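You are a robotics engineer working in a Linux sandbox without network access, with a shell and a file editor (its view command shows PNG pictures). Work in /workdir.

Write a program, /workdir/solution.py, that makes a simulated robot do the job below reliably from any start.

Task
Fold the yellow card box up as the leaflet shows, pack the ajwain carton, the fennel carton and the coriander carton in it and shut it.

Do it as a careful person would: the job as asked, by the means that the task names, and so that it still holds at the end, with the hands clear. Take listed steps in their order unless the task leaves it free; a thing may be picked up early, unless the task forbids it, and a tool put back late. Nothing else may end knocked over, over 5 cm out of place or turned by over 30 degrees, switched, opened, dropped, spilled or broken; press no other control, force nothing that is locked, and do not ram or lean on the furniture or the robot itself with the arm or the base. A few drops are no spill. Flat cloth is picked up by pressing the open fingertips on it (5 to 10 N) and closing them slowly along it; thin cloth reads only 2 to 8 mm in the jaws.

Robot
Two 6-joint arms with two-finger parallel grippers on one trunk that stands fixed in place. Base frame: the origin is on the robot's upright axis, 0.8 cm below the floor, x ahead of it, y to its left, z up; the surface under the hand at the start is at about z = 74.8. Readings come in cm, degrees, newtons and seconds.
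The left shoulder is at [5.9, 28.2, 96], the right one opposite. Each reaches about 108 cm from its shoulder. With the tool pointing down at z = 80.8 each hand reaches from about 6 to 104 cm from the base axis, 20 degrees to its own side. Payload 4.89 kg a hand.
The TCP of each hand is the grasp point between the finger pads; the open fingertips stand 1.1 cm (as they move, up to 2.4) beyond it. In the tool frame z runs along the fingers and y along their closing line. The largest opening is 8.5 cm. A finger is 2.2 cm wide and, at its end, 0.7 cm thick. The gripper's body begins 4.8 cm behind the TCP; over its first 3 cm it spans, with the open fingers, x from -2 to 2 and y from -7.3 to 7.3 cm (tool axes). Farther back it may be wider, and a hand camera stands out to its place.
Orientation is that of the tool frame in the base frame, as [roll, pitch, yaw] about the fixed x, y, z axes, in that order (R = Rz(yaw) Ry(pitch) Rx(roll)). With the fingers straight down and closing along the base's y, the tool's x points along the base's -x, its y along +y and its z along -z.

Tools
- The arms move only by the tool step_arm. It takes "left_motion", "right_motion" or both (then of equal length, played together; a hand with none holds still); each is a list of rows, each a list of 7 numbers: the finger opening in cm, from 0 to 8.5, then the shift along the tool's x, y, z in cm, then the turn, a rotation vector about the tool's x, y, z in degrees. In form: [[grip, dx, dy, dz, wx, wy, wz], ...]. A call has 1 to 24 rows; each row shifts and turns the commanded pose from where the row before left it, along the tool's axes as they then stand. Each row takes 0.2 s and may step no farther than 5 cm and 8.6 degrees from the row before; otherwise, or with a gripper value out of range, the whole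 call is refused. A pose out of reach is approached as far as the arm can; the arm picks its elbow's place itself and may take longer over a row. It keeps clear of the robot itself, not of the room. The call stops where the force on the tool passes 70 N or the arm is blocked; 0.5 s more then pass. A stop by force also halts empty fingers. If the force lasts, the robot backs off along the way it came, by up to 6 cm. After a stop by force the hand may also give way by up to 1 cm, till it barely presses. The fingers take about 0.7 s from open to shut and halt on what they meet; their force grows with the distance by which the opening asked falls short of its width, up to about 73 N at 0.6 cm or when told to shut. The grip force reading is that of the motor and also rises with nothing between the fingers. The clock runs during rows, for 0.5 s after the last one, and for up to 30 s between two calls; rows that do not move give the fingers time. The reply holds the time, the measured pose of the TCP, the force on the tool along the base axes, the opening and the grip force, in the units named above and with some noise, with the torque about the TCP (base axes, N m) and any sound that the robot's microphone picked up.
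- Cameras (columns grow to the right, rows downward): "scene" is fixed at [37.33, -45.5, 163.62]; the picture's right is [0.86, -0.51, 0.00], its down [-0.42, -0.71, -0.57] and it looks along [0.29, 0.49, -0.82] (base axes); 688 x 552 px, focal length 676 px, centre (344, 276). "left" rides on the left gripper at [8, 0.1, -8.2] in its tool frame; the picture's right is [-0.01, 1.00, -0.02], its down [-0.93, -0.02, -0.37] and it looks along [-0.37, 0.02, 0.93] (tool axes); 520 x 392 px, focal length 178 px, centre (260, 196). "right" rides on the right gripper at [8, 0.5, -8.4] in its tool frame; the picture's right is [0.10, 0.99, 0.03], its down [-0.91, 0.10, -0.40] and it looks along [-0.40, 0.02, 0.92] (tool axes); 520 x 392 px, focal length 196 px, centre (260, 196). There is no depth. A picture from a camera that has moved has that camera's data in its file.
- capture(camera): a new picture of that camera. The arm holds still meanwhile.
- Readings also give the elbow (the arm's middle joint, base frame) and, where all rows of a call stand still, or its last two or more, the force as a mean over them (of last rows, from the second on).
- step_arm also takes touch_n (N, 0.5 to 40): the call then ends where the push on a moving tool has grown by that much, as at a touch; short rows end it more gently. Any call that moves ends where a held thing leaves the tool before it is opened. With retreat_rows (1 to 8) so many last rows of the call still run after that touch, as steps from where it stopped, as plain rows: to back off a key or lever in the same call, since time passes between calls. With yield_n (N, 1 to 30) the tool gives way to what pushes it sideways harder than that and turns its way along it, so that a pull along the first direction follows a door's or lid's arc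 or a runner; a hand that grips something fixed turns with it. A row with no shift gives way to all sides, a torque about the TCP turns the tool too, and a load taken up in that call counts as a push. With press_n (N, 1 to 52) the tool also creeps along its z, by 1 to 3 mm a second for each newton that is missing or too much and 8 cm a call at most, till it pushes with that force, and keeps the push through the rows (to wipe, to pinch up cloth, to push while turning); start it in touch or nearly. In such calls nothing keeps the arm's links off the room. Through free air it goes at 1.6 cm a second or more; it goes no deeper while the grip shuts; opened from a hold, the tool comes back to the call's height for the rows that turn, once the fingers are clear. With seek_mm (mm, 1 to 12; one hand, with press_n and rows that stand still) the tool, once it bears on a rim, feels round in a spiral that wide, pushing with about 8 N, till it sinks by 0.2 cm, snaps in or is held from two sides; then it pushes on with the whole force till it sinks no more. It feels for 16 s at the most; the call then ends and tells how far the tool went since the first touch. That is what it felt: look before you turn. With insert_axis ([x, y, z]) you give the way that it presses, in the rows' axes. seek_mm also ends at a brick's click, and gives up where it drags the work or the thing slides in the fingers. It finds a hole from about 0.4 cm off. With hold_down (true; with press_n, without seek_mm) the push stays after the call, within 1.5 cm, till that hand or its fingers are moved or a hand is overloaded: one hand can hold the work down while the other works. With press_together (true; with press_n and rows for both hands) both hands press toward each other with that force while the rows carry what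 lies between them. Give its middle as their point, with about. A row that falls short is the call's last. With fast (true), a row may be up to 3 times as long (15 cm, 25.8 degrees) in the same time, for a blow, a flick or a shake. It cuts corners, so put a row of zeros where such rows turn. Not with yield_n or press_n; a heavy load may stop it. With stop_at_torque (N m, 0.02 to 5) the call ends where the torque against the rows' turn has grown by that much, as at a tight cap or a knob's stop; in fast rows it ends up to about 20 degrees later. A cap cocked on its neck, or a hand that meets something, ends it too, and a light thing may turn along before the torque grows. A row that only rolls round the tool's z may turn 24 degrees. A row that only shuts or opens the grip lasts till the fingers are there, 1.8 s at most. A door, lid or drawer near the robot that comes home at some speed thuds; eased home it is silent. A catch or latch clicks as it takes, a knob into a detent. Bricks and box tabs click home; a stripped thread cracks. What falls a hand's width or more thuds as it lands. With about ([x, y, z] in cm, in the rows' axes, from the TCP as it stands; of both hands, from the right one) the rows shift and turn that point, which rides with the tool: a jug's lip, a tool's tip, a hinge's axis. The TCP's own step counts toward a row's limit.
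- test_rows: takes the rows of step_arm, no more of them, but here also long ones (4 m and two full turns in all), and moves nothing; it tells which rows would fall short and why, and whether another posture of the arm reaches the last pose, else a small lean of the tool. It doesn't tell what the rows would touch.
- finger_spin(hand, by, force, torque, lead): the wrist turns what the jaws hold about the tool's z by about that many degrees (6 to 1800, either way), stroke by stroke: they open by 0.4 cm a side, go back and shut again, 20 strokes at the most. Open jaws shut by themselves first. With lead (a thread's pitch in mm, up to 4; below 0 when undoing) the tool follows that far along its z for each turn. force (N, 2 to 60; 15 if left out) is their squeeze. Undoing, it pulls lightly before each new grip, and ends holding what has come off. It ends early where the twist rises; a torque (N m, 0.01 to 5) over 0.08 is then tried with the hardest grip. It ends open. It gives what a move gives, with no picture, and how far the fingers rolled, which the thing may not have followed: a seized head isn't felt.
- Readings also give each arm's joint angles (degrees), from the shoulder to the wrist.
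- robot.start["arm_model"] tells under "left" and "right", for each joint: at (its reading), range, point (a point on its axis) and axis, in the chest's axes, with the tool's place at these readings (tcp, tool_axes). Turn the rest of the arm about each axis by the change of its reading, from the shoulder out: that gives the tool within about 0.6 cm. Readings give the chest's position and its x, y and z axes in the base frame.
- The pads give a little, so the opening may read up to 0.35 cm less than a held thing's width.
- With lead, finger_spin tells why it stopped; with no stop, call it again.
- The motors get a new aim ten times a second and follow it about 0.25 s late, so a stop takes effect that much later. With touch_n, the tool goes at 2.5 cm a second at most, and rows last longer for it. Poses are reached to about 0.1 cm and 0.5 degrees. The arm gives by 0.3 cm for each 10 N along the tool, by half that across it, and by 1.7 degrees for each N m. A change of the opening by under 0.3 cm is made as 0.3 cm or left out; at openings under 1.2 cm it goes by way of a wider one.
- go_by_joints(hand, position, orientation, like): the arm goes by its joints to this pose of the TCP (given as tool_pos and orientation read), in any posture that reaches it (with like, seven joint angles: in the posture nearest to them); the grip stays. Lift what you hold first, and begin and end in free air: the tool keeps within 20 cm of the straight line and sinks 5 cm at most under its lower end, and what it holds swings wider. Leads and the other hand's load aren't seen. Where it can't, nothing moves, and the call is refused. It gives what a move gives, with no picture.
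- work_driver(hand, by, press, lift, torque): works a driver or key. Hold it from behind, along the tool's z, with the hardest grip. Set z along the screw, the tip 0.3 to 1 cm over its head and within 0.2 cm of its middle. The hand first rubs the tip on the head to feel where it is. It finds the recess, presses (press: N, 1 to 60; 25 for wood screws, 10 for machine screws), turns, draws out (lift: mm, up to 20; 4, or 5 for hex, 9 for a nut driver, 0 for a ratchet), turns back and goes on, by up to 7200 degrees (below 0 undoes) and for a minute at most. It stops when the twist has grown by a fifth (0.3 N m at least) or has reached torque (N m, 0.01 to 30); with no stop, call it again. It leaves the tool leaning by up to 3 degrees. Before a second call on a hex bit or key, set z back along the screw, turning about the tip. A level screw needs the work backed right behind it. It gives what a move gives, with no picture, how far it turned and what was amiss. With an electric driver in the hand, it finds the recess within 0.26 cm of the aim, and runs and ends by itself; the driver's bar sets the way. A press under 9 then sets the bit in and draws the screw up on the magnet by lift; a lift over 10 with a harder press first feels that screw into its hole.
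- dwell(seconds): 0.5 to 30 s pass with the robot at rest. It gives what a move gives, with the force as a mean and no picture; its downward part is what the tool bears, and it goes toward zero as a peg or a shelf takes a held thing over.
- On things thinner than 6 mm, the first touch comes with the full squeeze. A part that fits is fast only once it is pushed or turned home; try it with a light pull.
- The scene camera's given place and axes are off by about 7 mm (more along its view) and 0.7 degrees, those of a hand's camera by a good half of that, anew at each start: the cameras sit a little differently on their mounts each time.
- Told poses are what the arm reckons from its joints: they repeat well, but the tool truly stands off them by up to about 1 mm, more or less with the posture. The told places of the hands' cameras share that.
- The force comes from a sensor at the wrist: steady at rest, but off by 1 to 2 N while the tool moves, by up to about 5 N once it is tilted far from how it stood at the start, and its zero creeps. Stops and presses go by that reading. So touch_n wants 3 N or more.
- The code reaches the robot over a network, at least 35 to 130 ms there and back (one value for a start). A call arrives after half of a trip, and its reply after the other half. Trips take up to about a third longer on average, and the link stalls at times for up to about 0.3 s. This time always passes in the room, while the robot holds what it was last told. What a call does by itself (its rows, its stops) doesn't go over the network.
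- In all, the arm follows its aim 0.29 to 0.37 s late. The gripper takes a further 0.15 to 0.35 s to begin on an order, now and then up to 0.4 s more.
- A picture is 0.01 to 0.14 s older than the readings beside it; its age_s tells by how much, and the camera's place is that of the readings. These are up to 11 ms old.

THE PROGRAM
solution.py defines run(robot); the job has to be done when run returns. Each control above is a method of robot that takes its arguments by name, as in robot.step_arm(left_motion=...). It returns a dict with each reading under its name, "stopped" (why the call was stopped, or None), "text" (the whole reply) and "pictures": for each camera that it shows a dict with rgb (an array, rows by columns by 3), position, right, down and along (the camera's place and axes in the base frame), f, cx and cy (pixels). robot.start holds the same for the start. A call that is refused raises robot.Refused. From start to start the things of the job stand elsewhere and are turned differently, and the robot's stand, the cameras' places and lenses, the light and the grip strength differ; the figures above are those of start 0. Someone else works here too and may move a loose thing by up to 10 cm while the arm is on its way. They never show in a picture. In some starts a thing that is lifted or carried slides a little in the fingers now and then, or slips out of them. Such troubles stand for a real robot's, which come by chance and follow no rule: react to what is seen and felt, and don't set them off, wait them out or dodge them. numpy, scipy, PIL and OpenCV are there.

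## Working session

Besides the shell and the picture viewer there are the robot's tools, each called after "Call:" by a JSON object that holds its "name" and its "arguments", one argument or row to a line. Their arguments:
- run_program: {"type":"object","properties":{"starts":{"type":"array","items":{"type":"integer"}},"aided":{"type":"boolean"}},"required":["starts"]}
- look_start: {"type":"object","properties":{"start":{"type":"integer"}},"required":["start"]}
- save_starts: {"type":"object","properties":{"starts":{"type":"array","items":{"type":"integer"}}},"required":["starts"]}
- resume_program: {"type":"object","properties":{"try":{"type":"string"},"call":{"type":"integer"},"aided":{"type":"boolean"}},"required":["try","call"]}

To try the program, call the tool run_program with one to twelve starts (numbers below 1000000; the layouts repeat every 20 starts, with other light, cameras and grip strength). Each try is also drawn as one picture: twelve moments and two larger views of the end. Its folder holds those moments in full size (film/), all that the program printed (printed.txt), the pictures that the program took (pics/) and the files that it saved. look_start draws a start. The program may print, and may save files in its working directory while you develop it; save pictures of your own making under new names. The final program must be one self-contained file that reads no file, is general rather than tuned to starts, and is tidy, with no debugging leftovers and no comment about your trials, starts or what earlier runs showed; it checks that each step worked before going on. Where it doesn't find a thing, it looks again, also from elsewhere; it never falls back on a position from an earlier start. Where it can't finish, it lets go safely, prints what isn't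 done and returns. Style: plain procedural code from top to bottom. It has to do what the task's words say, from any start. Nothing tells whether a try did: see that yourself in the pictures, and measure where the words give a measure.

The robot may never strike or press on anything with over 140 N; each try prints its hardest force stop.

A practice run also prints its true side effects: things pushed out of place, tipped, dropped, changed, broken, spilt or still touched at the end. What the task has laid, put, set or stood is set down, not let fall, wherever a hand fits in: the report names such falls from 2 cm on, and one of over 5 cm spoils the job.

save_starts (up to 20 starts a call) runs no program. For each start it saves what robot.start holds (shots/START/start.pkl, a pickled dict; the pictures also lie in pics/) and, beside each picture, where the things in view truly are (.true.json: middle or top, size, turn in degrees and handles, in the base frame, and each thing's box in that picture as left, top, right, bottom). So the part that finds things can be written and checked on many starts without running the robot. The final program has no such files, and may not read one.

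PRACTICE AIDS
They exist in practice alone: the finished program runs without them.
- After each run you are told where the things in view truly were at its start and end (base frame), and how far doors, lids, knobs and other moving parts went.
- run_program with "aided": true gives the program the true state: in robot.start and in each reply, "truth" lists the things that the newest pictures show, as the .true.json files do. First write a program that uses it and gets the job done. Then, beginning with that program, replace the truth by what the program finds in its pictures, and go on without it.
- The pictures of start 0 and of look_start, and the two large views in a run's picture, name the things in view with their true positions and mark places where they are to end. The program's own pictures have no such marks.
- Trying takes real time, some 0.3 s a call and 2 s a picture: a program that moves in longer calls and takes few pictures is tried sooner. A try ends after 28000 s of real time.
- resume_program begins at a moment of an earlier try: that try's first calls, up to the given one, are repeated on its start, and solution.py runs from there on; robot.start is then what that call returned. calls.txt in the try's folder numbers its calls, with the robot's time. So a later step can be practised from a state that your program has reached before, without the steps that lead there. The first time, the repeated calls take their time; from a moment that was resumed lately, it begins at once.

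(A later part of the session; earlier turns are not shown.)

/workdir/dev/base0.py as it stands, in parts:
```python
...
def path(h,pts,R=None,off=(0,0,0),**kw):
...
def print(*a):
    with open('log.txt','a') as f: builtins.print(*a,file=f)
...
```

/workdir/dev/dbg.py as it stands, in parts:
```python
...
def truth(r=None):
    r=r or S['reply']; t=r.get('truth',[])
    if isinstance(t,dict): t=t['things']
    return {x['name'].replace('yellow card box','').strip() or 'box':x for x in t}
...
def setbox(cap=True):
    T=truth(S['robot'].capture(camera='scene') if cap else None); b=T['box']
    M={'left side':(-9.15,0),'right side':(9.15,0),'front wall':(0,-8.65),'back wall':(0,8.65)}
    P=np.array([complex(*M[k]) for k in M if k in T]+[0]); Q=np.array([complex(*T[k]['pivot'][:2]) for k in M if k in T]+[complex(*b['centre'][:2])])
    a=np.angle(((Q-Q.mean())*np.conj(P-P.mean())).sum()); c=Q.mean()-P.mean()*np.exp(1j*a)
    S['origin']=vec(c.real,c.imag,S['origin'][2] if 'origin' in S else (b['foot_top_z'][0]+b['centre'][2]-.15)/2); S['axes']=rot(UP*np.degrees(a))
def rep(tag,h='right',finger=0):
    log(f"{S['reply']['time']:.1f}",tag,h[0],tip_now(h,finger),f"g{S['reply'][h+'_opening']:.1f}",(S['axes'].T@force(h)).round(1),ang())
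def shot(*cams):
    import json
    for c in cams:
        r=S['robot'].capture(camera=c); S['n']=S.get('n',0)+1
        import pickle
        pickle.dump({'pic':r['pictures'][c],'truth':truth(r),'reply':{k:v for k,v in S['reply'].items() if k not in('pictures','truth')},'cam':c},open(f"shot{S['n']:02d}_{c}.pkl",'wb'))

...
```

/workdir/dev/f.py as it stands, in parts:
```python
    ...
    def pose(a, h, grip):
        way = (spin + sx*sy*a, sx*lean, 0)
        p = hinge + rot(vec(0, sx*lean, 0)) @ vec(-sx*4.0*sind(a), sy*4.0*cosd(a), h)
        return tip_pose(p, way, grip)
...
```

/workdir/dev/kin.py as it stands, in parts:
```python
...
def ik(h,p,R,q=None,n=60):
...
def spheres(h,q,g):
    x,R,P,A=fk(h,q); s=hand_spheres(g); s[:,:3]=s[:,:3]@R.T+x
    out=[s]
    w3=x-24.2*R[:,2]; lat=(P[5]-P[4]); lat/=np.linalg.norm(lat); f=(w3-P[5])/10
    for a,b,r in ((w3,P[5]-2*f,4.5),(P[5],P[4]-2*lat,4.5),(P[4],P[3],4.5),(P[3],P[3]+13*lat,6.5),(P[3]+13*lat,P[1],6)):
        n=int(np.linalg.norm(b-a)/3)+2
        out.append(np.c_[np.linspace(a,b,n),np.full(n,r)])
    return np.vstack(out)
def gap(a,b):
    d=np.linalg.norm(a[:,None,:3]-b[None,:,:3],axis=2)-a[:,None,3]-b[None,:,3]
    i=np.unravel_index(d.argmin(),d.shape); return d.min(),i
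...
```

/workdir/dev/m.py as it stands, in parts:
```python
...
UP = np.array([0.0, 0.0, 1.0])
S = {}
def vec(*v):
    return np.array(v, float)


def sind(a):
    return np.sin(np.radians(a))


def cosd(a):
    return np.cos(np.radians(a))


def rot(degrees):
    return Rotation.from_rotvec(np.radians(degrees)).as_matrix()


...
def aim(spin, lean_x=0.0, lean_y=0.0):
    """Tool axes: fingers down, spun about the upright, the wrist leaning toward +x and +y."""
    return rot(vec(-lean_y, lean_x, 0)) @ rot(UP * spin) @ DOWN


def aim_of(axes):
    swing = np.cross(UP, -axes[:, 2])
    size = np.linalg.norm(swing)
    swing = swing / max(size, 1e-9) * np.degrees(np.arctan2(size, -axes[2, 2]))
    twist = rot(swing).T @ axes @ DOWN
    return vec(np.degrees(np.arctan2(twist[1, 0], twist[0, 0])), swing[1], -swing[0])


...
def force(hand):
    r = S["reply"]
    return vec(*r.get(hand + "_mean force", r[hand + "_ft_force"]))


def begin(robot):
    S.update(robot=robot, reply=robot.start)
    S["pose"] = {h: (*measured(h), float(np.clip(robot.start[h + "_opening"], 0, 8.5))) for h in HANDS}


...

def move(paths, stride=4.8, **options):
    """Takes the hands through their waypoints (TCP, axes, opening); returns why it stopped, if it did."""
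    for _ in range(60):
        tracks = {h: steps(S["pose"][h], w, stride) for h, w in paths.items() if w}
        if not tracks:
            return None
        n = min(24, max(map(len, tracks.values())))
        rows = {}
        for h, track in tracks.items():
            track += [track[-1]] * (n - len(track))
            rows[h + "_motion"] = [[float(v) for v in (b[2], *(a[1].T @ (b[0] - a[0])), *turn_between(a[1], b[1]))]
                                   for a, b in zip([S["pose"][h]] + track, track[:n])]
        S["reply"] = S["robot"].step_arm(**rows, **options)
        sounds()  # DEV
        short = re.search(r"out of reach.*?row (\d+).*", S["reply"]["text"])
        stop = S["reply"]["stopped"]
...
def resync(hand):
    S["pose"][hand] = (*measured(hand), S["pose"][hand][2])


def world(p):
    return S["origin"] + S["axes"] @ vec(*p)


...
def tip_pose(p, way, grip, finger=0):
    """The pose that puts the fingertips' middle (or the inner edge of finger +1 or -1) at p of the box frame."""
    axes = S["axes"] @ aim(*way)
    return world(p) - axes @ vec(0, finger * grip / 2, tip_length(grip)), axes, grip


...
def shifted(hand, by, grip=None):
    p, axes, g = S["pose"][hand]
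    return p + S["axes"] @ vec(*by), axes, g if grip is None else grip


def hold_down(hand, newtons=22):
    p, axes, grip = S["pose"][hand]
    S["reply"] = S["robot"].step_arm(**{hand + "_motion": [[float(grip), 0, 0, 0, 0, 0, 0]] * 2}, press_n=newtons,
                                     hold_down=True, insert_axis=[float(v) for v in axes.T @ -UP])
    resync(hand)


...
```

```bash
cd /workdir
sed -n 160,178p runs/024_start0/calls.txt | cut -c1-150
cat >> dev/dbg.py <<'E'
def go(*a,**k):
    s=move(*a,**k)
    if s and 'changed by as much' not in s: shot('scene','left','right'); raise SystemError(s)
def now(k): return truth()[k]['now']
E
cat > dev/e19.py <<'E'
def run(robot):
    begin(robot); setbox()
    S['pose']['left']=(*S['pose']['left'][:2],0.)
    dr=lambda a:vec(0,cosd(a),sind(a))
    def lidpt(bw,l,u,gap=0): return vec(0,8.65,.15)+4.8*dr(bw)+u*dr(bw+l)+gap*dr(bw+l-90)
    def flap(bw,g,h=2,f=75): return tip_pose(lidpt(bw,0,16.33)+h*dr(bw+f),(0,0,90-bw-f),g)
    for bw in (58,66):
        go({'left':[flap(bw,0,2,50)]}); rep(bw,'left')
    S['reply']=robot.dwell(seconds=3)
    go({'left':[flap(50,0,2,55),flap(40,0,2,65),flap(30,0,2,75)]}); rep('back','left')
    resync('right')
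    go({'right':[shifted('right',(0,0,7)),tip_pose((0,-7.7,9),(90,0,-35),5)]}); shot('right'); setbox(False); rep('out')
    go({'right':[tip_pose((0,-7.7,6),(90,0,-35),5)]}); hold_down('right',15); rep('hold')
    go({'left':[flap(30,4),flap(30,4,7)]}); rep('off','left')
    def push(bw,l,gap=0,u=8):
        a=bw+l; lean=np.interp(a,[20,40,90,130,180],[78,68,45,30,20])
        P,ax,g=tip_pose(lidpt(bw,l,u,gap+.15),(-90,0,lean),5)
        return P+ax[:,0]*(1.1 if a+lean<180 else -1.1),ax,g
    b=now('back wall')
    go({'left':[tip_pose((0,36,20),(-90,0,40),5),tip_pose((0,36,9),(-90,0,76),5),push(b,0,2,15)]}); shot('scene'); rep('under','left')
    go({'left':[push(b+5,0,0,14),push(40,0,0,13),push(50,0,0,12)]}); rep('50','left')
    go({'left':[push(60,0,0,10),push(70,2),push(80,5),push(90,8)]}); rep('90','left')
    go({'left':[push(90,15),push(90,25)]}); shot('scene','right'); rep('25','left')
    for l in (32,38,42,46,50,55,60,65):
        go({'left':[push(90,l)]}); rep(l,'left')
        if np.linalg.norm(force('left'))>18: break
    shot('left','scene','right')
E
./mk e19
```

```text
160 297.8 s step_arm
161 298.9 s step_arm
162 298.9 s capture
163 300.2 s step_arm
164 302.2 s step_arm
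165 305.4 s step_arm
166 306.9 s step_arm
167 306.9 s capture
168 307.8 s step_arm
169 308.9 s step_arm
170 309.0 s capture
171 309.0 s capture
172 309.9 s step_arm
173 311.0 s step_arm
174 311.9 s step_arm
175 312.8 s step_arm
176 313.7 s step_arm
177 316.5 s step_arm
178 321.0 s step_arm
```

Call:
{"name": "resume_program", "arguments": {
  "try": "024_start0",
  "call": 176,
  "aided": true
}}

```text
start 0: the program crashed; ended at 315 s after 5 calls; force stops 0; side effects: seed box flap is still touched; seed box right back ear is still touched; seed box left back ear is still touched; picture: runs/025_start0/film.png
truly, at the start (base frame, cm): yellow card box middle [68.0, 10.9, 74.9], turned -12.0 degrees; ajwain carton middle [63.7, -15.2, 75.9], turned 126.0 degrees; yellow card box inside top [68.0, 11.0, 75.1], turned -12.0 degrees; fennel carton middle [72.9, -29.4, 75.9], turned 29.0 degrees; coriander carton middle [61.8, -26.1, 75.9], turned -106.0 degrees; yellow card box lid middle [72.5, 32.0, 74.9], turned to 0.0 degrees (shut 90.0, open 0.0); yellow card box back wall middle [70.3, 21.7, 74.9], turned to -0.0 degrees (shut 90.0, open 0.0); yellow card box left lid wing middle [62.2, 34.5, 74.9], turned to 0.0 degrees (shut 90.0, open 0.0); yellow card box left back ear middle [59.0, 24.1, 74.9], turned to 0.0 degrees (shut 90.0, open 0.0); yellow card box lid flap middle [74.6, 41.9, 74.9], turned to 0.0 degrees (shut 90.0, open 0.0); yellow card box right lid wing middle [82.9, 30.1, 74.9], turned to 0.0 degrees (shut 90.0, open 0.0); yellow card box right back ear middle [81.6, 19.2, 74.9], turned to 0.0 degrees (shut 90.0, open 0.0); yellow card box left side middle [56.7, 13.3, 74.9], turned to 0.0 degrees (shut 90.0, open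 0.0); yellow card box right side middle [79.3, 8.5, 74.9], turned to 0.0 degrees (shut 90.0, open 0.0); yellow card box front wall middle [65.7, 0.0, 74.9], turned to -0.0 degrees (shut 90.0, open 0.0); yellow card box left front ear middle [54.3, 2.3, 74.9], turned to -0.0 degrees (shut 90.0, open 0.0)
truly, at the end (base frame, cm): yellow card box middle [68.6, 11.4, 74.9], turned -11.0 degrees; ajwain carton middle [63.7, -15.2, 75.9], turned 126.0 degrees; yellow card box inside top [68.6, 11.6, 75.1], turned -11.0 degrees; fennel carton middle [72.9, -29.4, 75.9], turned 29.0 degrees; coriander carton middle [61.8, -26.1, 75.9], turned -106.0 degrees; yellow card box lid flap middle [72.5, 30.6, 94.4], turned to 48.1 degrees (shut 90.0, open 0.0); yellow card box back wall middle [70.6, 21.5, 76.7], turned to 47.8 degrees (shut 90.0, open 0.0); yellow card box right back ear middle [76.7, 16.6, 77.3], turned to 126.6 degrees (shut 90.0, open 0.0); yellow card box left back ear middle [63.3, 19.5, 77.3], turned to 121.6 degrees (shut 90.0, open 0.0); yellow card box right side middle [77.5, 9.6, 77.3], turned to 91.2 degrees (shut 90.0, open 0.0); yellow card box lid middle [71.8, 27.1, 85.5], turned to 11.4 degrees (shut 90.0, open 0.0); yellow card box left side middle [59.7, 13.2, 77.3], turned to 91.6 degrees (shut 90.0, open 0.0); yellow card box left lid wing middle [62.4, 27.7, 86.7], turned to 70.4 degrees (shut 90.0, open 0.0); yellow card box right lid wing middle [80.7, 24.0, 86.7], turned to 68.7 degrees (shut 90.0, open 0.0); yellow card box inner wall middle [67.0, 3.6, 77.4], turned to 89.4 degrees (shut 90.0, open 0.0); yellow card box wall top middle [67.0, 3.2, 79.7], turned to 89.8 degrees (shut 90.0, open 0.0)
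truly, parts that move: yellow card box lid turns from 90 (shut) to 0 (open) degrees: 0 at the start, 0 to 14 on the way, 11.4 at the end; yellow card box back wall turns from 90 (shut) to 0 (open) degrees: -0 at the start, -0 to 47.8 on the way, 47.8 at the end; yellow card box left lid wing turns from 90 (shut) to 0 (open) degrees: 0 at the start, 0 to 70.5 on the way, 70.4 at the end; yellow card box left back ear turns from 90 (shut) to 0 (open) degrees: 0 at the start, 0 to 121.6 on the way, 121.6 at the end; yellow card box lid flap turns from 90 (shut) to 0 (open) degrees: 0 at the start, 0 to 75.2 on the way, 48.1 at the end; yellow card box right lid wing turns from 90 (shut) to 0 (open) degrees: 0 at the start, 0 to 68.7 on the way, 68.7 at the end; yellow card box right back ear turns from 90 (shut) to 0 (open) degrees: 0 at the start, 0 to 126.6 on the way, 126.6 at the end; yellow card box left side turns from 90 (shut) to 0 (open) degrees: 0 at the start, 0 to 91.6 on the way, 91.6 at the end
Traceback (most recent call last):
  File "solution.py", line 246, in run
    go({'left':[flap(bw,0,2,50)]}); rep(bw,'left')
    ~~^^^^^^^^^^^^^^^^^^^^^^^^^^^^
  File "solution.py", line 188, in go
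    if s and 'changed by as much' not in s: shot('scene','left','right'); raise SystemError(s)
                                                                          ^^^^^^^^^^^^^^^^^^^^
SystemError: out of reach, approached as far as the arm can: row 1 (row 1: the arm would meet the other arm; short by 0.7 cm and 1.0 degrees)
```

```bash
cd /workdir && ./lg
```

```text
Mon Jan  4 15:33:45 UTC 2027
/workdir/runs/025_start0
TEXT ['left hand out of reach, approached as far as the arm can: row 1 (row 1: the arm would meet the other arm; short by 0.7 cm and 1.0 degrees)']
SHORT out of reach, approached as far as the arm can: row 1 (row 1: the arm would meet the other arm; short by 0.7 cm and 1.0 degrees)
```

```bash
cd /workdir && cat > dev/e19.py <<'E'
def run(robot):
    begin(robot); setbox()
    dr=lambda a:vec(0,cosd(a),sind(a))
    def lidpt(bw,l,u,gap=0): return vec(0,8.65,.15)+4.8*dr(bw)+u*dr(bw+l)+gap*dr(bw+l-90)
    def push(bw,l,gap=0,u=8):
        a=bw+l; lean=np.interp(a,[8,20,40,70,90,130,180],[58,78,70,60,50,30,20])
        P,ax,g=tip_pose(lidpt(bw,l,u,gap+.15),(-90,0,lean),5)
        return P-ax[:,0]*(1.1 if a+lean<180 else -1.1),ax,g
    go({'left':[tip_pose((0,36,15),(-90,0,40),5),push(5,0,0,21),push(7,0,0,14.5)]}); rep('under','left')
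    go({'left':[push(20,0,0,14),push(30,0,0,13),push(40,0,0,12),push(50,0,0,12)]}); rep('50','left')
    go({'left':[push(58,0,0,12),push(65,0,0,12)]}); rep('65','left')
    resync('right')
    go({'right':[shifted('right',(0,0,7)),tip_pose((0,-7.7,11),(90,0,-35),5)]}); shot('right'); rep('out'); setbox(False)
    go({'right':[tip_pose((0,-7.7,9),(90,0,-35),5),tip_pose((0,-7.7,6),(90,0,-35),5)]}); hold_down('right',15); rep('hold')
    go({'left':[push(60,0,0,10),push(70,2),push(80,5),push(90,8)]}); shot('right'); rep('90','left')
    go({'left':[push(90,15),push(90,25)]}); shot('scene','right'); rep('25','left')
    for l in (32,38,42,46,50,55,60,65):
        go({'left':[push(90,l)]}); rep(l,'left')
        if np.linalg.norm(force('left'))>18: break
    shot('left','scene','right')
E
./mk e19
```

```text
(no output)
```

Call:
{"name": "resume_program", "arguments": {
  "try": "024_start0",
  "call": 177,
  "aided": true
}}

```text
start 0: the program ran to its end; ended at 341 s after 24 calls; force stops 0; side effects: seed box roll is still touched; picture: runs/026_start0/film.png
truly, at the start (base frame, cm): yellow card box middle [68.0, 10.9, 74.9], turned -12.0 degrees; ajwain carton middle [63.7, -15.2, 75.9], turned 126.0 degrees; yellow card box inside top [68.0, 11.0, 75.1], turned -12.0 degrees; fennel carton middle [72.9, -29.4, 75.9], turned 29.0 degrees; coriander carton middle [61.8, -26.1, 75.9], turned -106.0 degrees; yellow card box lid middle [72.5, 32.0, 74.9], turned to 0.0 degrees (shut 90.0, open 0.0); yellow card box back wall middle [70.3, 21.7, 74.9], turned to -0.0 degrees (shut 90.0, open 0.0); yellow card box left lid wing middle [62.2, 34.5, 74.9], turned to 0.0 degrees (shut 90.0, open 0.0); yellow card box left back ear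 middle [59.0, 24.1, 74.9], turned to 0.0 degrees (shut 90.0, open 0.0); yellow card box lid flap middle [74.6, 41.9, 74.9], turned to 0.0 degrees (shut 90.0, open 0.0); yellow card box right lid wing middle [82.9, 30.1, 74.9], turned to 0.0 degrees (shut 90.0, open 0.0); yellow card box right back ear middle [81.6, 19.2, 74.9], turned to 0.0 degrees (shut 90.0, open 0.0); yellow card box left side middle [56.7, 13.3, 74.9], turned to 0.0 degrees (shut 90.0, open 0.0); yellow card box right side middle [79.3, 8.5, 74.9], turned to 0.0 degrees (shut 90.0, open 0.0); yellow card box front wall middle [65.7, 0.0, 74.9], turned to -0.0 degrees (shut 90.0, open 0.0); yellow card box left front ear middle [54.3, 2.3, 74.9], turned to -0.0 degrees (shut 90.0, open 0.0)
truly, at the end (base frame, cm): yellow card box middle [67.3, 4.1, 74.9], turned -12.0 degrees; ajwain carton middle [63.7, -15.2, 75.9], turned 126.0 degrees; yellow card box inside top [67.3, 4.3, 75.1], turned -12.0 degrees; fennel carton middle [72.9, -29.4, 75.9], turned 29.0 degrees; coriander carton middle [61.8, -26.1, 75.9], turned -106.0 degrees; yellow card box wall top middle [65.5, -4.0, 79.7], turned to 89.8 degrees (shut 90.0, open 0.0); yellow card box front wall middle [65.4, -4.3, 77.3], turned to 89.4 degrees (shut 90.0, open 0.0); yellow card box inner wall middle [65.6, -3.6, 77.4], turned to 89.4 degrees (shut 90.0, open 0.0); yellow card box right front ear middle [71.6, -5.3, 77.4], turned to 89.6 degrees (shut 90.0, open 0.0); yellow card box left front ear middle [59.4, -2.7, 77.4], turned to 89.6 degrees (shut 90.0, open 0.0); yellow card box left back ear middle [62.8, 14.6, 77.4], turned to 69.5 degrees (shut 90.0, open 0.0); yellow card box right back ear middle [75.7, 11.8, 77.4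], turned to 70.4 degrees (shut 90.0, open 0.0); yellow card box back wall middle [69.6, 15.0, 75.2], turned to 6.7 degrees (shut 90.0, open 0.0); yellow card box left side middle [58.3, 6.1, 77.3], turned to 89.2 degrees (shut 90.0, open 0.0); yellow card box right side middle [76.3, 2.2, 77.3], turned to 89.2 degrees (shut 90.0, open 0.0); yellow card box lid middle [71.6, 24.1, 79.7], turned to 24.3 degrees (shut 90.0, open 0.0)
truly, parts that move: yellow card box lid turns from 90 (shut) to 0 (open) degrees: 0 at the start, -0.4 to 67 on the way, 24.3 at the end; yellow card box back wall turns from 90 (shut) to 0 (open) degrees: -0 at the start, -0 to 41.2 on the way, 6.7 at the end; yellow card box left lid wing turns from 90 (shut) to 0 (open) degrees: 0 at the start, 0 to 70.4 on the way, 70.4 at the end; yellow card box left back ear turns from 90 (shut) to 0 (open) degrees: 0 at the start, 0 to 122 on the way, 69.5 at the end; yellow card box lid flap turns from 90 (shut) to 0 (open) degrees: 0 at the start, 0 to 113.5 on the way, 75.5 at the end; yellow card box right lid wing turns from 90 (shut) to 0 (open) degrees: 0 at the start, 0 to 68.7 on the way, 68.6 at the end; yellow card box right back ear turns from 90 (shut) to 0 (open) degrees: 0 at the start, 0 to 126 on the way, 70.4 at the end; yellow card box left side turns from 90 (shut) to 0 (open) degrees: 0 at the start, 0 to 91.6 on the way, 89.2 at the end
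```

```bash
cd /workdir && ./lg
```

```text
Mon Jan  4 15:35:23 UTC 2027
/workdir/runs/026_start0
320.9 under l [-0.02 28.05  3.52] g5.1 [ 2.4 20.3  2. ] bw=14 fw=89 lbe=113 llw=70 ls=89 l=13 lf=114 rbe=118 rlw=69 rs=89 wt=90 | [ 0.3 -1.4  2.2] -11 TILT14
322.9 50 l [-0.01 19.16 14.08] g5.0 [4.4 3.7 1.7] bw=18 fw=89 lbe=112 llw=70 ls=89 l=63 lf=77 rbe=118 rlw=69 rs=89 wt=90 | [ 0.3 -1.6  2.7] -11 TILT17
324.0 65 l [-0.08 15.43 16.26] g5.0 [ 3.3  2.2 -1.3] bw=28 fw=89 lbe=112 llw=70 ls=89 l=67 lf=76 rbe=118 rlw=69 rs=89 wt=90 | [ 0.3 -1.6  2.7] -11 TILT18
327.0 out r [-0.03 -7.82  9.1 ] g5.0 [1.8 4.  0.6] bw=17 fw=89 lbe=78 llw=70 ls=89 l=34 lf=76 rbe=78 rlw=69 rs=89 wt=90 | [ 0.2 -7.1  0.1] -12
330.1 hold r [ 0.03 -7.74  5.74] g4.9 [ 1.   7.6 22. ] bw=14 fw=89 lbe=77 llw=70 ls=89 l=34 lf=78 rbe=77 rlw=69 rs=89 wt=90 | [ 0.  -0.1  0.2] -12 TILT1
331.7 90 l [-0.03  7.   13.77] g5.0 [1.1 2.4 0.6] bw=6 fw=89 lbe=70 llw=70 ls=89 l=50 lf=108 rbe=70 rlw=69 rs=89 wt=90 | [ 0.1 -0.2  0.1] -12
332.9 25 l [-0.05  4.66 13.  ] g5.0 [1.7 2.  1.5] bw=8 fw=89 lbe=70 llw=70 ls=89 l=58 lf=108 rbe=70 rlw=69 rs=89 wt=90 | [ 0.1 -0.2  0.1] -12
333.9 32 l [-0.1   3.71 12.47] g5.0 [2.1 1.8 2.1] bw=9 fw=89 lbe=70 llw=70 ls=89 l=62 lf=110 rbe=70 rlw=69 rs=89 wt=90 | [ 0.1 -0.2  0.1] -12
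335.7 38 l [-0.11  2.86 11.94] g5.0 [ 1.4  0.6 -0.8] bw=7 fw=89 lbe=70 llw=70 ls=89 l=24 lf=76 rbe=70 rlw=69 rs=89 wt=90 | [ 0.1 -0.3  0.1] -12
336.6 42 l [-0.15  2.41 11.57] g5.0 [ 0.9  0.5 -0.7] bw=7 fw=89 lbe=70 llw=70 ls=89 l=24 lf=76 rbe=70 rlw=69 rs=89 wt=90 | [ 0.1 -0.3  0.1] -12
337.5 46 l [-0.14  2.04 11.16] g5.0 [ 1.2  0.3 -0.5] bw=7 fw=89 lbe=70 llw=70 ls=89 l=24 lf=76 rbe=70 rlw=69 rs=89 wt=90 | [ 0.1 -0.3  0.1] -12
338.4 50 l [-0.19  1.67 10.76] g5.0 [ 1.4  0.7 -0.6] bw=7 fw=89 lbe=70 llw=70 ls=89 l=24 lf=76 rbe=70 rlw=69 rs=89 wt=90 | [ 0.1 -0.3  0.1] -12
339.3 55 l [-0.14  1.22 10.11] g5.0 [ 1.2  0.2 -0.7] bw=7 fw=89 lbe=70 llw=70 ls=89 l=24 lf=76 rbe=70 rlw=69 rs=89 wt=90 | [ 0.1 -0.3  0.1] -12
340.2 60 l [-0.14  0.8   9.62] g5.0 [ 1.1  0.5 -0.6] bw=7 fw=89 lbe=70 llw=70 ls=89 l=24 lf=76 rbe=70 rlw=69 rs=89 wt=90 | [ 0.1 -0.3  0.1] -12
341.1 65 l [-0.15  2.48  8.03] g5.0 [ 1.3  0.7 -0.3] bw=7 fw=89 lbe=70 llw=70 ls=89 l=24 lf=76 rbe=70 rlw=69 rs=89 wt=90 | [ 0.1 -0.3  0.1] -12
```

```bash
cd /workdir && cat > dev/q.py <<'E'
import sys; sys.path.insert(0,'/workdir/dev')
exec(open('/workdir/dev/m.py').read())
import kin
np.set_printoptions(suppress=True,linewidth=200,precision=1)
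def frame(x=68,y=11,yaw=-12,z=74.8): S['origin']=vec(x,y,z); S['axes']=rot(UP*yaw)
def sol(h,pose):
    q=None
    a=aim_of(pose[1])
    for k in np.linspace(.2,1,5): q,e=kin.ik(h,pose[0],aim(*(a*k)),q)
    return q,e
def chk(tag,l=None,r=None):
    out=[tag]; sp={}
    for h,p in (('left',l),('right',r)):
        if p is None: continue
        q,e=sol(h,p); s=kin.spheres(h,q,p[2]); sp[h]=s
        out+=[h[0],np.delete(q,2).round(),f"e{e:.1f} low{(s[12:,2]-s[12:,3]).min()-S['origin'][2]:.1f} xmax{(s[:,0]+s[:,3]).max():.0f}"]
    if len(sp)==2: out.append(f"gap {kin.gap(sp['left'],sp['right'])[0]:.1f}")
    print(*out)
frame()
E
cat > /tmp/a.py <<'E'
exec(open('/workdir/dev/q.py').read())
dr=lambda a:vec(0,cosd(a),sind(a))
def lidpt(bw,l,u,gap=0): return vec(0,8.65,.15)+4.8*dr(bw)+u*dr(bw+l)+gap*dr(bw+l-90)
def flap(bw,g,h=2,f=75): return tip_pose(lidpt(bw,0,16.33)+h*dr(bw+f),(0,0,90-bw-f),g)
chk('fail',flap(58,0,2,50),tip_pose((0,7.3,.8),(90,0,0),8.5))
for lean in (-35,-50):
  R=tip_pose((0,-7.7,5.7),(90,0,lean),5)
  for b in (70,80,90): chk((lean,b),flap(b,0,2,48),R)
def push(bw,l,gap=0,u=8):
    a=bw+l; lean=np.interp(a,[30,60,90,130,180],[72,65,50,30,20])
    P,ax,g=tip_pose(lidpt(bw,l,u,gap+.15),(-90,0,lean),5)
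    return P+ax[:,0]*(1.1 if a+lean<180 else -1.1),ax,g
R=tip_pose((0,-7.7,5.7),(90,0,-35),5)
for a in ((30,0,1,14),(50,0,0,12),(70,2,0,8),(90,8),(90,45),(90,70),(90,90)): chk(a,push(*a),R)
E
python3 /tmp/a.py
```

```text
fail l [  6.  27.  84. 113. 108.  -6.] e0.0 low15.2 xmax78 r [ 35.  67.  41. 108.  90. -43.] e0.0 low7.2 xmax77 gap -2.4
(-35, 70) l [ 13.  29.  81. 109. 118.   2.] e0.0 low15.2 xmax77 r [ 16.  41.  97. 156.  60. -57.] e0.0 low7.4 xmax72 gap 15.0
(-35, 80) l [ 20.  32.  77. 103. 128.  10.] e0.0 low15.2 xmax76 r [ 16.  41.  97. 156.  60. -57.] e0.0 low7.4 xmax72 gap 10.6
(-35, 90) l [ 26.  37.  72.  94. 136.  20.] e0.0 low15.2 xmax74 r [ 16.  41.  97. 156.  60. -57.] e0.0 low7.4 xmax72 gap 6.2
(-50, 70) l [ 13.  29.  81. 109. 118.   2.] e0.0 low15.2 xmax77 r [ 12.  45. 102. 173.  46. -55.] e0.0 low3.8 xmax72 gap 18.1
(-50, 80) l [ 20.  32.  77. 103. 128.  10.] e0.0 low15.2 xmax76 r [ 12.  45. 102. 173.  46. -55.] e0.0 low3.8 xmax72 gap 13.6
(-50, 90) l [ 26.  37.  72.  94. 136.  20.] e0.0 low15.2 xmax74 r [ 12.  45. 102. 173.  46. -55.] e0.0 low3.8 xmax72 gap 9.0
(30, 0, 1, 14) l [ -25.   56.   65.   60.   40. -158.] e0.0 low0.3 xmax84 r [ 16.  41.  97. 156.  60. -57.] e0.0 low7.4 xmax72 gap 33.0
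(50, 0, 0, 12) l [ -20.   47.   74.   69.   39. -149.] e0.0 low5.8 xmax82 r [ 16.  41.  97. 156.  60. -57.] e0.0 low7.4 xmax72 gap 27.7
(70, 2, 0, 8) l [ -15.   41.   83.   88.   40. -134.] e0.0 low7.2 xmax80 r [ 16.  41.  97. 156.  60. -57.] e0.0 low7.4 xmax72 gap 21.2
(90, 8) l [  -8.   36.   89.  105.   47. -117.] e0.0 low11.2 xmax79 r [ 16.  41.  97. 156.  60. -57.] e0.0 low7.4 xmax72 gap 16.5
(90, 45) l [   1.   34.   91.  119.   62. -103.] e0.0 low13.3 xmax77 r [ 16.  41.  97. 156.  60. -57.] e0.0 low7.4 xmax72 gap 11.6
(90, 70) l [  6.  35.  91. 124.  66. -96.] e0.0 low12.5 xmax76 r [ 16.  41.  97. 156.  60. -57.] e0.0 low7.4 xmax72 gap 6.8
(90, 90) l [  8.  37.  91. 127.  70. -94.] e0.0 low10.5 xmax76 r [ 16.  41.  97. 156.  60. -57.] e0.0 low7.4 xmax72 gap 5.1
```

```bash
cd /workdir && cat > dev/e20.py <<'E'
dr=lambda a:vec(0,cosd(a),sind(a))
def lidpt(bw,l,u,gap=0): return vec(0,8.65,.15)+4.8*dr(bw)+u*dr(bw+l)+gap*dr(bw+l-90)
def push(bw,l,gap=0,u=8):
    a=bw+l; lean=np.interp(a,[30,60,90,130,180],[66,65,50,30,20])
    P,ax,g=tip_pose(lidpt(bw,l,u,gap+.15),(-90,0,lean),5)
    return P+ax[:,0]*(1.1 if a+lean<180 else -1.1),ax,g
def run(robot):
    begin(robot); setbox()
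    S['pose']['left']=(*S['pose']['left'][:2],0.)
    def flap(bw,g,h=2,f=75): return tip_pose(lidpt(bw,0,16.33)+h*dr(bw+f),(0,0,90-bw-f),g)
    way=(90,0,-40)
    go({'right':[shifted('right',(0,0,7)),tip_pose((0,-7.7,11),way,5)]}); shot('right'); rep('out'); setbox(False)
    go({'right':[tip_pose((0,-7.7,6.3),way,5)]}); hold_down('right',20); shot('right');rep('hold'); setbox(False)
    for bw in (60,70,80,86):
        go({'left':[flap(bw,0,2,50)]}); rep(bw,'left')
    S['reply']=robot.dwell(seconds=3)
    go({'left':[flap(75,0,2,55),flap(60,0,2,62),flap(50,0,2,70),flap(40,0,2,75),flap(40,4),flap(40,4,7)]}); shot('scene'); rep('off','left')
    b=now('back wall'); setbox(False)
    go({'left':[tip_pose((0,32,25),(-45,0,20),5),tip_pose((0,34,18),(-90,0,55),5),push(b,0,2.5,21),push(b,0,2,14)]}); rep('under','left')
    go({'left':[push(b+5,0,0,14),push(55,0,0,12),push(63,0,0,10),push(72,2),push(80,5),push(90,8)]}); shot('right'); rep('90','left')
    go({'left':[push(90,15),push(90,25)]}); shot('scene','right'); rep('25','left')
    for l in (32,38,42,46,50,55,60,65):
        go({'left':[push(90,l)]}); rep(l,'left')
        if np.linalg.norm(force('left'))>18: break
    shot('left','scene','right')
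E
./mk e20
```

```text
(no output)
```

Call:
{"name": "resume_program", "arguments": {
  "try": "024_start0",
  "call": 176,
  "aided": true
}}

```text
start 0: the program crashed; ended at 334 s after 17 calls; force stops 1, the hardest at 166 N; side effects: the hand isn't clear of seed box; picture: runs/027_start0/film.png
truly, at the start (base frame, cm): yellow card box middle [68.0, 10.9, 74.9], turned -12.0 degrees; ajwain carton middle [63.7, -15.2, 75.9], turned 126.0 degrees; yellow card box inside top [68.0, 11.0, 75.1], turned -12.0 degrees; fennel carton middle [72.9, -29.4, 75.9], turned 29.0 degrees; coriander carton middle [61.8, -26.1, 75.9], turned -106.0 degrees; yellow card box lid middle [72.5, 32.0, 74.9], turned to 0.0 degrees (shut 90.0, open 0.0); yellow card box back wall middle [70.3, 21.7, 74.9], turned to -0.0 degrees (shut 90.0, open 0.0); yellow card box left lid wing middle [62.2, 34.5, 74.9], turned to 0.0 degrees (shut 90.0, open 0.0); yellow card box left back ear middle [59.0, 24.1, 74.9], turned to 0.0 degrees (shut 90.0, open 0.0); yellow card box lid flap middle [74.6, 41.9, 74.9], turned to 0.0 degrees (shut 90.0, open 0.0); yellow card box right lid wing middle [82.9, 30.1, 74.9], turned to 0.0 degrees (shut 90.0, open 0.0); yellow card box right back ear middle [81.6, 19.2, 74.9], turned to 0.0 degrees (shut 90.0, open 0.0); yellow card box left side middle [56.7, 13.3, 74.9], turned to 0.0 degrees (shut 90.0, open 0.0); yellow card box right side middle [79.3, 8.5, 74.9], turned to 0.0 degrees (shut 90.0, open 0.0); yellow card box front wall middle [65.7, 0.0, 74.9], turned to -0.0 degrees (shut 90.0, open 0.0); yellow card box left front ear middle [54.3, 2.3, 74.9], turned to -0.0 degrees (shut 90.0, open 0.0)
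truly, at the end (base frame, cm): yellow card box middle [66.6, 3.7, 74.9], turned -12.0 degrees; ajwain carton middle [63.7, -15.2, 75.9], turned 126.0 degrees; yellow card box inside top [66.7, 3.9, 75.1], turned -12.0 degrees; fennel carton middle [72.9, -29.4, 75.9], turned 29.0 degrees; yellow card box wall top middle [64.9, -4.5, 79.7], turned to 90.6 degrees (shut 90.0, open 0.0); yellow card box front wall middle [64.8, -4.8, 77.3], turned to 89.4 degrees (shut 90.0, open 0.0); yellow card box lid flap middle [72.7, 31.9, 82.4], turned to 75.4 degrees (shut 90.0, open 0.0); yellow card box right side middle [75.6, 1.8, 77.3], turned to 89.2 degrees (shut 90.0, open 0.0); yellow card box left side middle [57.7, 5.6, 77.3], turned to 89.7 degrees (shut 90.0, open 0.0); yellow card box lid middle [71.1, 24.4, 78.0], turned to 9.7 degrees (shut 90.0, open 0.0); yellow card box right back ear middle [75.1, 11.3, 77.4], turned to 69.8 degrees (shut 90.0, open 0.0); yellow card box left back ear middle [62.1, 14.1, 77.3], turned to 70.0 degrees (shut 90.0, open 0.0); yellow card box back wall middle [69.0, 14.5, 75.3], turned to 7.7 degrees (shut 90.0, open 0.0); yellow card box right lid wing middle [80.2, 22.2, 79.8], turned to 68.6 degrees (shut 90.0, open 0.0); yellow card box left lid wing middle [61.9, 26.2, 79.8], turned to 70.4 degrees (shut 90.0, open 0.0); leaflet middle [103.4, 5.1, 88.0], turned -99.0 degrees
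truly, parts that move: yellow card box lid turns from 90 (shut) to 0 (open) degrees: 0 at the start, -0.7 to 37.4 on the way, 9.7 at the end; yellow card box back wall turns from 90 (shut) to 0 (open) degrees: -0 at the start, -0 to 41.2 on the way, 7.7 at the end; yellow card box left lid wing turns from 90 (shut) to 0 (open) degrees: 0 at the start, 0 to 70.4 on the way, 70.4 at the end; yellow card box left back ear turns from 90 (shut) to 0 (open) degrees: 0 at the start, 0 to 120.4 on the way, 70 at the end; yellow card box lid flap turns from 90 (shut) to 0 (open) degrees: 0 at the start, 0 to 76.2 on the way, 75.4 at the end; yellow card box right lid wing turns from 90 (shut) to 0 (open) degrees: 0 at the start, 0 to 68.7 on the way, 68.6 at the end; yellow card box right back ear turns from 90 (shut) to 0 (open) degrees: 0 at the start, 0 to 124.9 on the way, 69.8 at the end; yellow card box left side turns from 90 (shut) to 0 (open) degrees: 0 at the start, 0 to 91.2 on the way, 89.7 at the end
Traceback (most recent call last):
  File "solution.py", line 257, in run
    go({'left':[tip_pose((0,32,25),(-45,0,20),5),tip_pose((0,34,18),(-90,0,55),5),push(b,0,2.5,21),push(b,0,2,14)]}); rep('under','left')
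    ~~^^^^^^^^^^^^^^^^^^^^^^^^^^^^^^^^^^^^^^^^^^^^^^^^^^^^^^^^^^^^^^^^^^^^^^^^^^^^^^^^^^^^^^^^^^^^^^^^^^^^^^^^^^^^^^
  File "solution.py", line 188, in go
    if s and 'changed by as much' not in s: shot('scene','left','right'); raise SystemError(s)
                                                                          ^^^^^^^^^^^^^^^^^^^^
SystemError: stopped in row 21 (left hand): the force on the tool passed its limit at 166 N (the readings are from after the stop); the commanded pose is now the measured one
```

```bash
cd /workdir && ./lg
```

```text
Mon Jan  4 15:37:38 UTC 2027
/workdir/runs/027_start0
316.8 out r [ 0.05 -7.77  9.24] g5.0 [1.9 3.7 1.2] bw=17 fw=89 lbe=85 llw=70 ls=91 l=2 lf=71 rbe=83 rlw=69 rs=91 wt=90 | [-0.1 -4.   2.4] -12 TILT15
319.1 hold r [ 0.04 -7.78  4.27] g5.0 [1.8 5.4 9.8] bw=9 fw=89 lbe=82 llw=70 ls=91 lf=76 rbe=78 rlw=69 rs=91 wt=90 | [ 0.  -0.6  3.1] -12 TILT20
320.3 60 l [ 0.02 18.44 20.23] g0.3 [-1.3 -2.1 -1.8] bw=18 fw=89 lbe=83 llw=70 ls=90 l=7 lf=69 rbe=79 rlw=69 rs=89 wt=91 | [-0.  -5.4  2.6] -12 TILT16
321.4 70 l [ 0.04 14.93 21.71] g0.3 [-1.3  0.5 -0.1] bw=20 fw=89 lbe=83 llw=70 ls=90 l=22 lf=65 rbe=79 rlw=69 rs=89 wt=91 | [-0.  -5.9  2.1] -12 TILT13
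322.5 80 l [ 0.04 11.   22.5 ] g0.3 [-0.6 -0.5  0.5] bw=22 fw=89 lbe=83 llw=70 ls=90 l=33 lf=64 rbe=80 rlw=69 rs=89 wt=91 | [-0.1 -6.8  1.8] -12 TILT11
323.4 86 l [-0.01  8.68 22.61] g0.3 [-0.8  0.  -0.4] bw=24 fw=89 lbe=83 llw=70 ls=90 l=37 lf=65 rbe=81 rlw=69 rs=89 wt=91 | [-0.1 -7.7  1.6] -12 TILT10
329.3 off l [-0.01 21.87 20.02] g4.0 [-0.4 -0.9 -0.5] bw=8 fw=89 lbe=70 llw=70 ls=90 l=10 lf=75 rbe=70 rlw=69 rs=89 wt=91 | [-0.3 -3.2  0.1] -12
STOP stopped in row 21 (left hand): the force on the tool passed its limit 
```

```bash
cd /workdir
python3 - <<'E'
import re
s=open('dev/m.py').read()
s=s.replace('''        n = min(24, max(map(len, tracks.values())))
''','''        for track in tracks.values():
            if min(map(clearance, track)) < 0.5:
                raise RuntimeError("a hand would come too near the table")
        n = min(24, max(map(len, tracks.values())))
''')
s=s.replace('''def move(paths''','''def clearance(pose):
    """How far the gripper's knuckles, camera and wrist stay above the table."""
    p, axes, _ = pose
    bulk = vec([0, 5.8, -7.5, 1.5], [0, -5.8, -7.5, 1.5], [8.3, 0, -9.3, 2.8], [-5, 0, -9, 1.8], [0, 0, -24, 6])
    return (p[2] + bulk[:, :3] @ axes[2] - bulk[:, 3]).min() - S["origin"][2]


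def move(paths''')
open('dev/m.py','w').write(s)
E
cat > dev/g.py <<'E'
dr=lambda a:vec(0,cosd(a),sind(a))
def pitched(p,pitch): return vec(0,-8.8,0)+rot(vec(pitch,0,0))@(vec(*p)-vec(0,-8.8,0))
def lidpt(bw,l,u,gap=0): return vec(0,8.65,.15)+4.8*dr(bw)+u*dr(bw+l)+gap*dr(bw+l-90)
def wall(p,g,h=1.8): return tip_pose(pitched((0,-8.3,h),p),(0,0,-p),g)
def lid_grip(bw,p,g,u=16.3): return world(pitched(lidpt(bw,0,u),p)),S['axes']@aim(0,0,90-bw-p),g
def ears(y,z,p,lean=0): return tip_pose(pitched((0,y,z),p),(90,0,-p-lean),8.5)
def by_axes(p,back,camera,g):
    z=-back/np.linalg.norm(back); x=camera-z*(camera@z); x/=np.linalg.norm(x)
    axes=S['axes']@np.column_stack([x,np.cross(z,x),z])
    return world(p)-axes[:,2]*1.2,axes,g
def wing(sx,bw,l,w,g,out=0):
    u=dr(bw+l); v=vec(sx,0,0)*cosd(w)+dr(bw+l+90)*sind(w); b=np.interp(w,[30,120],[8,32])
    back=u*cosd(b)+v*sind(b)
    return by_axes(lidpt(bw,l,12.8)+vec(sx*8.7,0,0)+2.5*v+out*back,back,-sx*v,g)
def flap(bw,l,f,g,out=0,b=58):
    v=dr(bw+l+f); back=vec(-cosd(b),0,0)+v*sind(b)
    return by_axes(lidpt(bw,l,16.33)+2.7*v+out*back,back,vec(-1,0,0),g)
E
cat > /tmp/a.py <<'E'
exec(open('/workdir/dev/q.py').read()); exec(open('/workdir/dev/g.py').read())
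print(kin.AM['left']['range'])
chk('take',lid_grip(0,22,7,23),wall(22,.5))
chk('sweep',lid_grip(0,22,0),ears(12.2,1,22))
for b in (55,60,65): chk(b,lid_grip(b,0,0),ears(7.6,.8,0,10))
R=tip_pose((0,-1,.8),(90,0,-25),5); R2=tip_pose((0,-7.7,5.7),(90,0,-40),5)
chk(90,lid_grip(90,0,0),R);chk(90,lid_grip(90,0,0),R2)
for sx in(-1,1):
  for w in (0,45,90,145): p=wing(sx,50,0,w,.6); chk((sx,w,aim_of(p[1]).round()),p,R2)
for f in (0,45,90,120,140): p=flap(42,0,f,0); chk((f,aim_of(p[1]).round()),p,R2)
E
python3 /tmp/a.py
```

```text
[[-170.0, 170.0], [-95.0, 112.0], [0.0, 0.0], [2.0, 164.0], [-66.0, 273.0], [-170.0, 170.0], [-175.0, 175.0]]
take l [-28.  52.  57.  51.  44. -66.] e0.0 low15.2 xmax84 r [ 19.  43.  93. 147.  71.  33.] e0.0 low8.7 xmax72 gap 36.6
sweep l [-24.  49.  67.  61.  41. -63.] e0.0 low13.9 xmax83 r [ 31.  56.  57. 128.  74. -44.] e0.0 low12.5 xmax77 gap 12.6
55 l [-14.  33.  83.  99.  59. -30.] e0.0 low15.2 xmax80 r [ 33.  62.  53. 122.  83. -45.] e0.0 low6.8 xmax77 gap 7.3
60 l [-11.  31.  84. 102.  63. -26.] e0.0 low15.2 xmax80 r [ 33.  62.  53. 122.  83. -45.] e0.0 low6.8 xmax77 gap 6.6
65 l [ -8.  29.  84. 104.  67. -22.] e0.0 low15.2 xmax79 r [ 33.  62.  53. 122.  83. -45.] e0.0 low6.8 xmax77 gap 6.0
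90 l [  8.  27.  83. 110.  90.  -4.] e0.0 low15.2 xmax76 r [ 24.  50.  83. 148.  70. -51.] e0.0 low4.8 xmax74 gap 8.9
90 l [  8.  27.  83. 110.  90.  -4.] e0.0 low15.2 xmax76 r [ 15.  42.  99. 162.  55. -57.] e0.0 low6.3 xmax72 gap 14.4
(-1, 0, array([-9., -0., 41.])) l [-22.  20. 110. 113.  53. -37.] e0.0 low15.2 xmax68 r [ 15.  42.  99. 162.  55. -57.] e0.0 low6.3 xmax72 gap 27.9
(-1, 45, array([36., -2., 32.])) l [-17.  17. 111. 120.  59.  16.] e0.0 low15.2 xmax67 r [ 15.  42.  99. 162.  55. -57.] e0.0 low6.3 xmax72 gap 26.7
(-1, 90, array([78.,  3., 16.])) l [ -9.  19. 102. 116.  75.  69.] e0.0 low15.2 xmax71 r [ 15.  42.  99. 162.  55. -57.] e0.0 low6.3 xmax72 gap 22.9
(-1, 145, array([124.,  30.,  13.])) l [ -6.  37.  74.  80.  81. 115.] e0.0 low15.2 xmax83 r [ 15.  42.  99. 162.  55. -57.] e0.0 low6.3 xmax72 gap 23.4
(1, 0, array([-15.,  17.,  37.])) l [-10.  56.  45.  75.  57. -33.] e0.0 low15.2 xmax95 r [ 15.  42.  99. 162.  55. -57.] e0.0 low6.3 xmax72 gap 27.9
(1, 45, array([-60.,  15.,  29.])) l [ -7.  52.  49.  81.  64. -72.] e0.0 low15.2 xmax94 r [ 15.  42.  99. 162.  55. -57.] e0.0 low6.3 xmax72 gap 26.7
(1, 90, array([-102.,    3.,   16.])) l [  -4.   41.   68.  105.   75. -106.] e0.0 low15.2 xmax88 r [ 15.  42.  99. 162.  55. -57.] e0.0 low6.3 xmax72 gap 26.2
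(1, 145, array([-148.,  -22.,   24.])) l [  -9.   31.   98.  148.   64. -152.] e0.0 low15.2 xmax84 r [ 15.  42.  99. 162.  55. -57.] e0.0 low6.3 xmax72 gap 26.4
(0, array([  3., -26.,  49.])) l [-26.  29. 107. 139.  35. -22.] e0.0 low15.2 xmax76 r [ 15.  42.  99. 162.  55. -57.] e0.0 low6.3 xmax72 gap 33.8
(45, array([-11., -31.,   9.])) l [-11.  21. 112. 163.  76. -18.] e0.0 low15.2 xmax74 r [ 15.  42.  99. 162.  55. -57.] e0.0 low6.3 xmax72 gap 27.9
(90, array([-25., -42., -29.])) l [  8.  32. 112. 186. 122. -29.] e0.0 low15.2 xmax74 r [ 15.  42.  99. 162.  55. -57.] e0.0 low6.3 xmax72 gap 21.3
(120, array([-36., -53., -53.])) l [ 15.  50. 104. 216. 146. -56.] e0.0 low6.7 xmax74 r [ 15.  42.  99. 162.  55. -57.] e0.0 low6.3 xmax72 gap 12.3
(140, array([-45., -64., -66.])) l [ 16.  65.  89. 248. 152. -94.] e0.0 low-3.0 xmax74 r [ 15.  42.  99. 162.  55. -57.] e0.0 low6.3 xmax72 gap 7.8
```

```bash
cd /workdir && cat > /tmp/a.py <<'E'
exec(open('/workdir/dev/q.py').read()); exec(open('/workdir/dev/g.py').read())
R2=tip_pose((0,-7.7,5.7),(90,0,-45),5)
for b in (90,105):
  for f in (0,45,90,110,120,130,140): p=flap(40,0,f,0,0,b); chk((b,f,aim_of(p[1]).round()),p,R2)
E
python3 /tmp/a.py
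```

```text
(90, 0, array([-12.,  10.,  49.])) l [-22.  41.  73.  81.  51. -46.] e0.0 low15.2 xmax83 r [ 13.  43. 101. 167.  50. -56.] e0.0 low5.1 xmax72 gap 34.2
(90, 45, array([-12.,   1.,   5.])) l [ -8.  29.  85. 113.  85. -20.] e0.0 low15.2 xmax80 r [ 13.  43. 101. 167.  50. -56.] e0.0 low5.1 xmax72 gap 29.8
(90, 90, array([-12.,  -8., -39.])) l [ 10.  34.  89. 125. 130.  -3.] e0.0 low15.2 xmax78 r [ 13.  43. 101. 167.  50. -56.] e0.0 low5.1 xmax72 gap 19.8
(90, 110, array([-12., -12., -59.])) l [ 15.  40.  89. 124. 150.   6.] e0.0 low15.2 xmax78 r [ 13.  43. 101. 167.  50. -56.] e0.0 low5.1 xmax72 gap 9.6
(90, 120, array([-12., -15., -68.])) l [ 17.  44.  88. 119. 159.  14.] e0.0 low14.1 xmax77 r [ 13.  43. 101. 167.  50. -56.] e0.0 low5.1 xmax72 gap 4.7
(90, 130, array([-12., -17., -78.])) l [ 18.  47.  85. 103. 168.  30.] e0.0 low11.9 xmax77 r [ 13.  43. 101. 167.  50. -56.] e0.0 low5.1 xmax72 gap 1.2
(90, 140, array([-12., -19., -88.])) l [ 18.  57.  65.  32. 170.  90.] e2.1 low9.1 xmax76 r [ 13.  43. 101. 167.  50. -56.] e0.0 low5.1 xmax72 gap 1.2
(105, 0, array([-19.,  27.,  44.])) l [-19.  50.  55.  61.  60. -50.] e0.0 low15.2 xmax89 r [ 13.  43. 101. 167.  50. -56.] e0.0 low5.1 xmax72 gap 34.2
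(105, 45, array([-13.,  16.,   2.])) l [ -6.  38.  69.  91.  90. -19.] e0.0 low15.2 xmax85 r [ 13.  43. 101. 167.  50. -56.] e0.0 low5.1 xmax72 gap 29.8
(105, 90, array([ -7.,   8., -42.])) l [  9.  41.  73.  96. 129.   9.] e0.0 low15.2 xmax81 r [ 13.  43. 101. 167.  50. -56.] e0.0 low5.1 xmax72 gap 20.6
(105, 110, array([ -3.,   6., -61.])) l [ 14.  46.  71.  86. 146.  28.] e0.0 low15.2 xmax80 r [ 13.  43. 101. 167.  50. -56.] e0.0 low5.1 xmax72 gap 11.3
(105, 120, array([ -1.,   5., -71.])) l [ 16.  50.  67.  74. 153.  42.] e0.0 low14.0 xmax80 r [ 13.  43. 101. 167.  50. -56.] e0.0 low5.1 xmax72 gap 7.2
(105, 130, array([  1.,   5., -80.])) l [ 17.  56.  60.  53. 158.  62.] e0.0 low11.8 xmax80 r [ 13.  43. 101. 167.  50. -56.] e0.0 low5.1 xmax72 gap 4.6
(105, 140, array([  3.,   5., -90.])) l [ 17.  66.  46.  22. 160.  90.] e0.0 low9.1 xmax83 r [ 13.  43. 101. 167.  50. -56.] e0.0 low5.1 xmax72 gap 2.6
```

```bash
cd /workdir && cat > dev/e21.py <<'E'
def run(robot):
    begin(robot); setbox()
    S['pose']['left']=(*S['pose']['left'][:2],0.)
    way=(0,0,0)
    go({'right':[tip_pose((0,-8.3,9),way,0),tip_pose((0,-8,6),way,0),tip_pose((0,-8,5),way,0),tip_pose((0,-8,3.9),way,0)]}); rep('press')
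    go({'right':[wall(0,0,7),wall(0,4,7),wall(0,4),wall(0,.5)]}); rep('wall')
    resync('left')
    go({'left':[shifted('left',(0,0,0),4),shifted('left',(0,2,8),4),tip_pose((0,30,22),(-20,0,40),7),lid_grip(0,22,7,24)]})
    go({'right':[wall(p,.5) for p in (5,11,17,22)]}); shot('left','scene'); rep('pitched')
    go({'left':[lid_grip(0,22,7),lid_grip(0,22,0)]}); rep('lid','left')
    go({'right':[wall(22,4),wall(22,4,8),ears(12,8,22),ears(12,1,22)]}); shot('right'); rep('behind')
    go({'right':[ears(7.6,1,22,8)]}); rep('swept')
    go({'right':[ears(7.6,.7,p,8) for p in (17,11,5,0)],'left':[lid_grip(22-p,p,0) for p in (17,11,5,0)]}); rep('down')
    hold_down('right',15); rep('held')
    for part in ((28,35,42),(49,56),(62,)):
        go({'left':[lid_grip(b,0,0) for b in part]}); rep(part[-1],'left')
    S['reply']=robot.dwell(seconds=2)
    go({'left':[lid_grip(b,0,0) for b in (54,46,38,30)]}); rep('eased','left')
    resync('right'); way=(90,0,-25)
    go({'right':[shifted('right',(0,0,7)),tip_pose((0,0,8),way,5)]}); shot('right'); rep('out')
    go({'right':[tip_pose((0,0,1.3),way,5)]}); hold_down('right',25); rep('hold')
    go({'left':[lid_grip(b,0,0) for b in (38,46,54,62,70,78,85,91)]}); shot('scene','right'); rep(91,'left')
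    S['reply']=robot.dwell(seconds=5)
    go({'left':[lid_grip(b,0,0) for b in (83,75,67,59,52)]+[lid_grip(52,0,7),lid_grip(52,0,7,24)]}); shot('left','scene'); rep('free','left')
    for sx in (-1,1):
        setbox(False); bw,l=now('back wall'),now('lid')
        go({'left':[wing(sx,bw,l,0,6,9),wing(sx,bw,l,0,6),wing(sx,bw,l,0,.6)]}); shot('left'); rep('grip','left')
        for a0,a1 in ((8,48),(56,96),(104,146)):
            go({'left':[wing(sx,bw,l,w,.6) for w in np.linspace(a0,a1,7)]}); shot('left'); rep(a1,'left')
        S['reply']=robot.dwell(seconds=8)
        go({'left':[wing(sx,bw,l,w,.6) for w in np.linspace(138,82,9)]+[wing(sx,bw,l,82,3),wing(sx,bw,l,82,3,9)]}); shot('scene'); rep('free','left')
E
sed -i 's#dev/f.py dev#dev/f.py dev/g.py dev#' mk; ./mk e21
```

```text
(no output)
```

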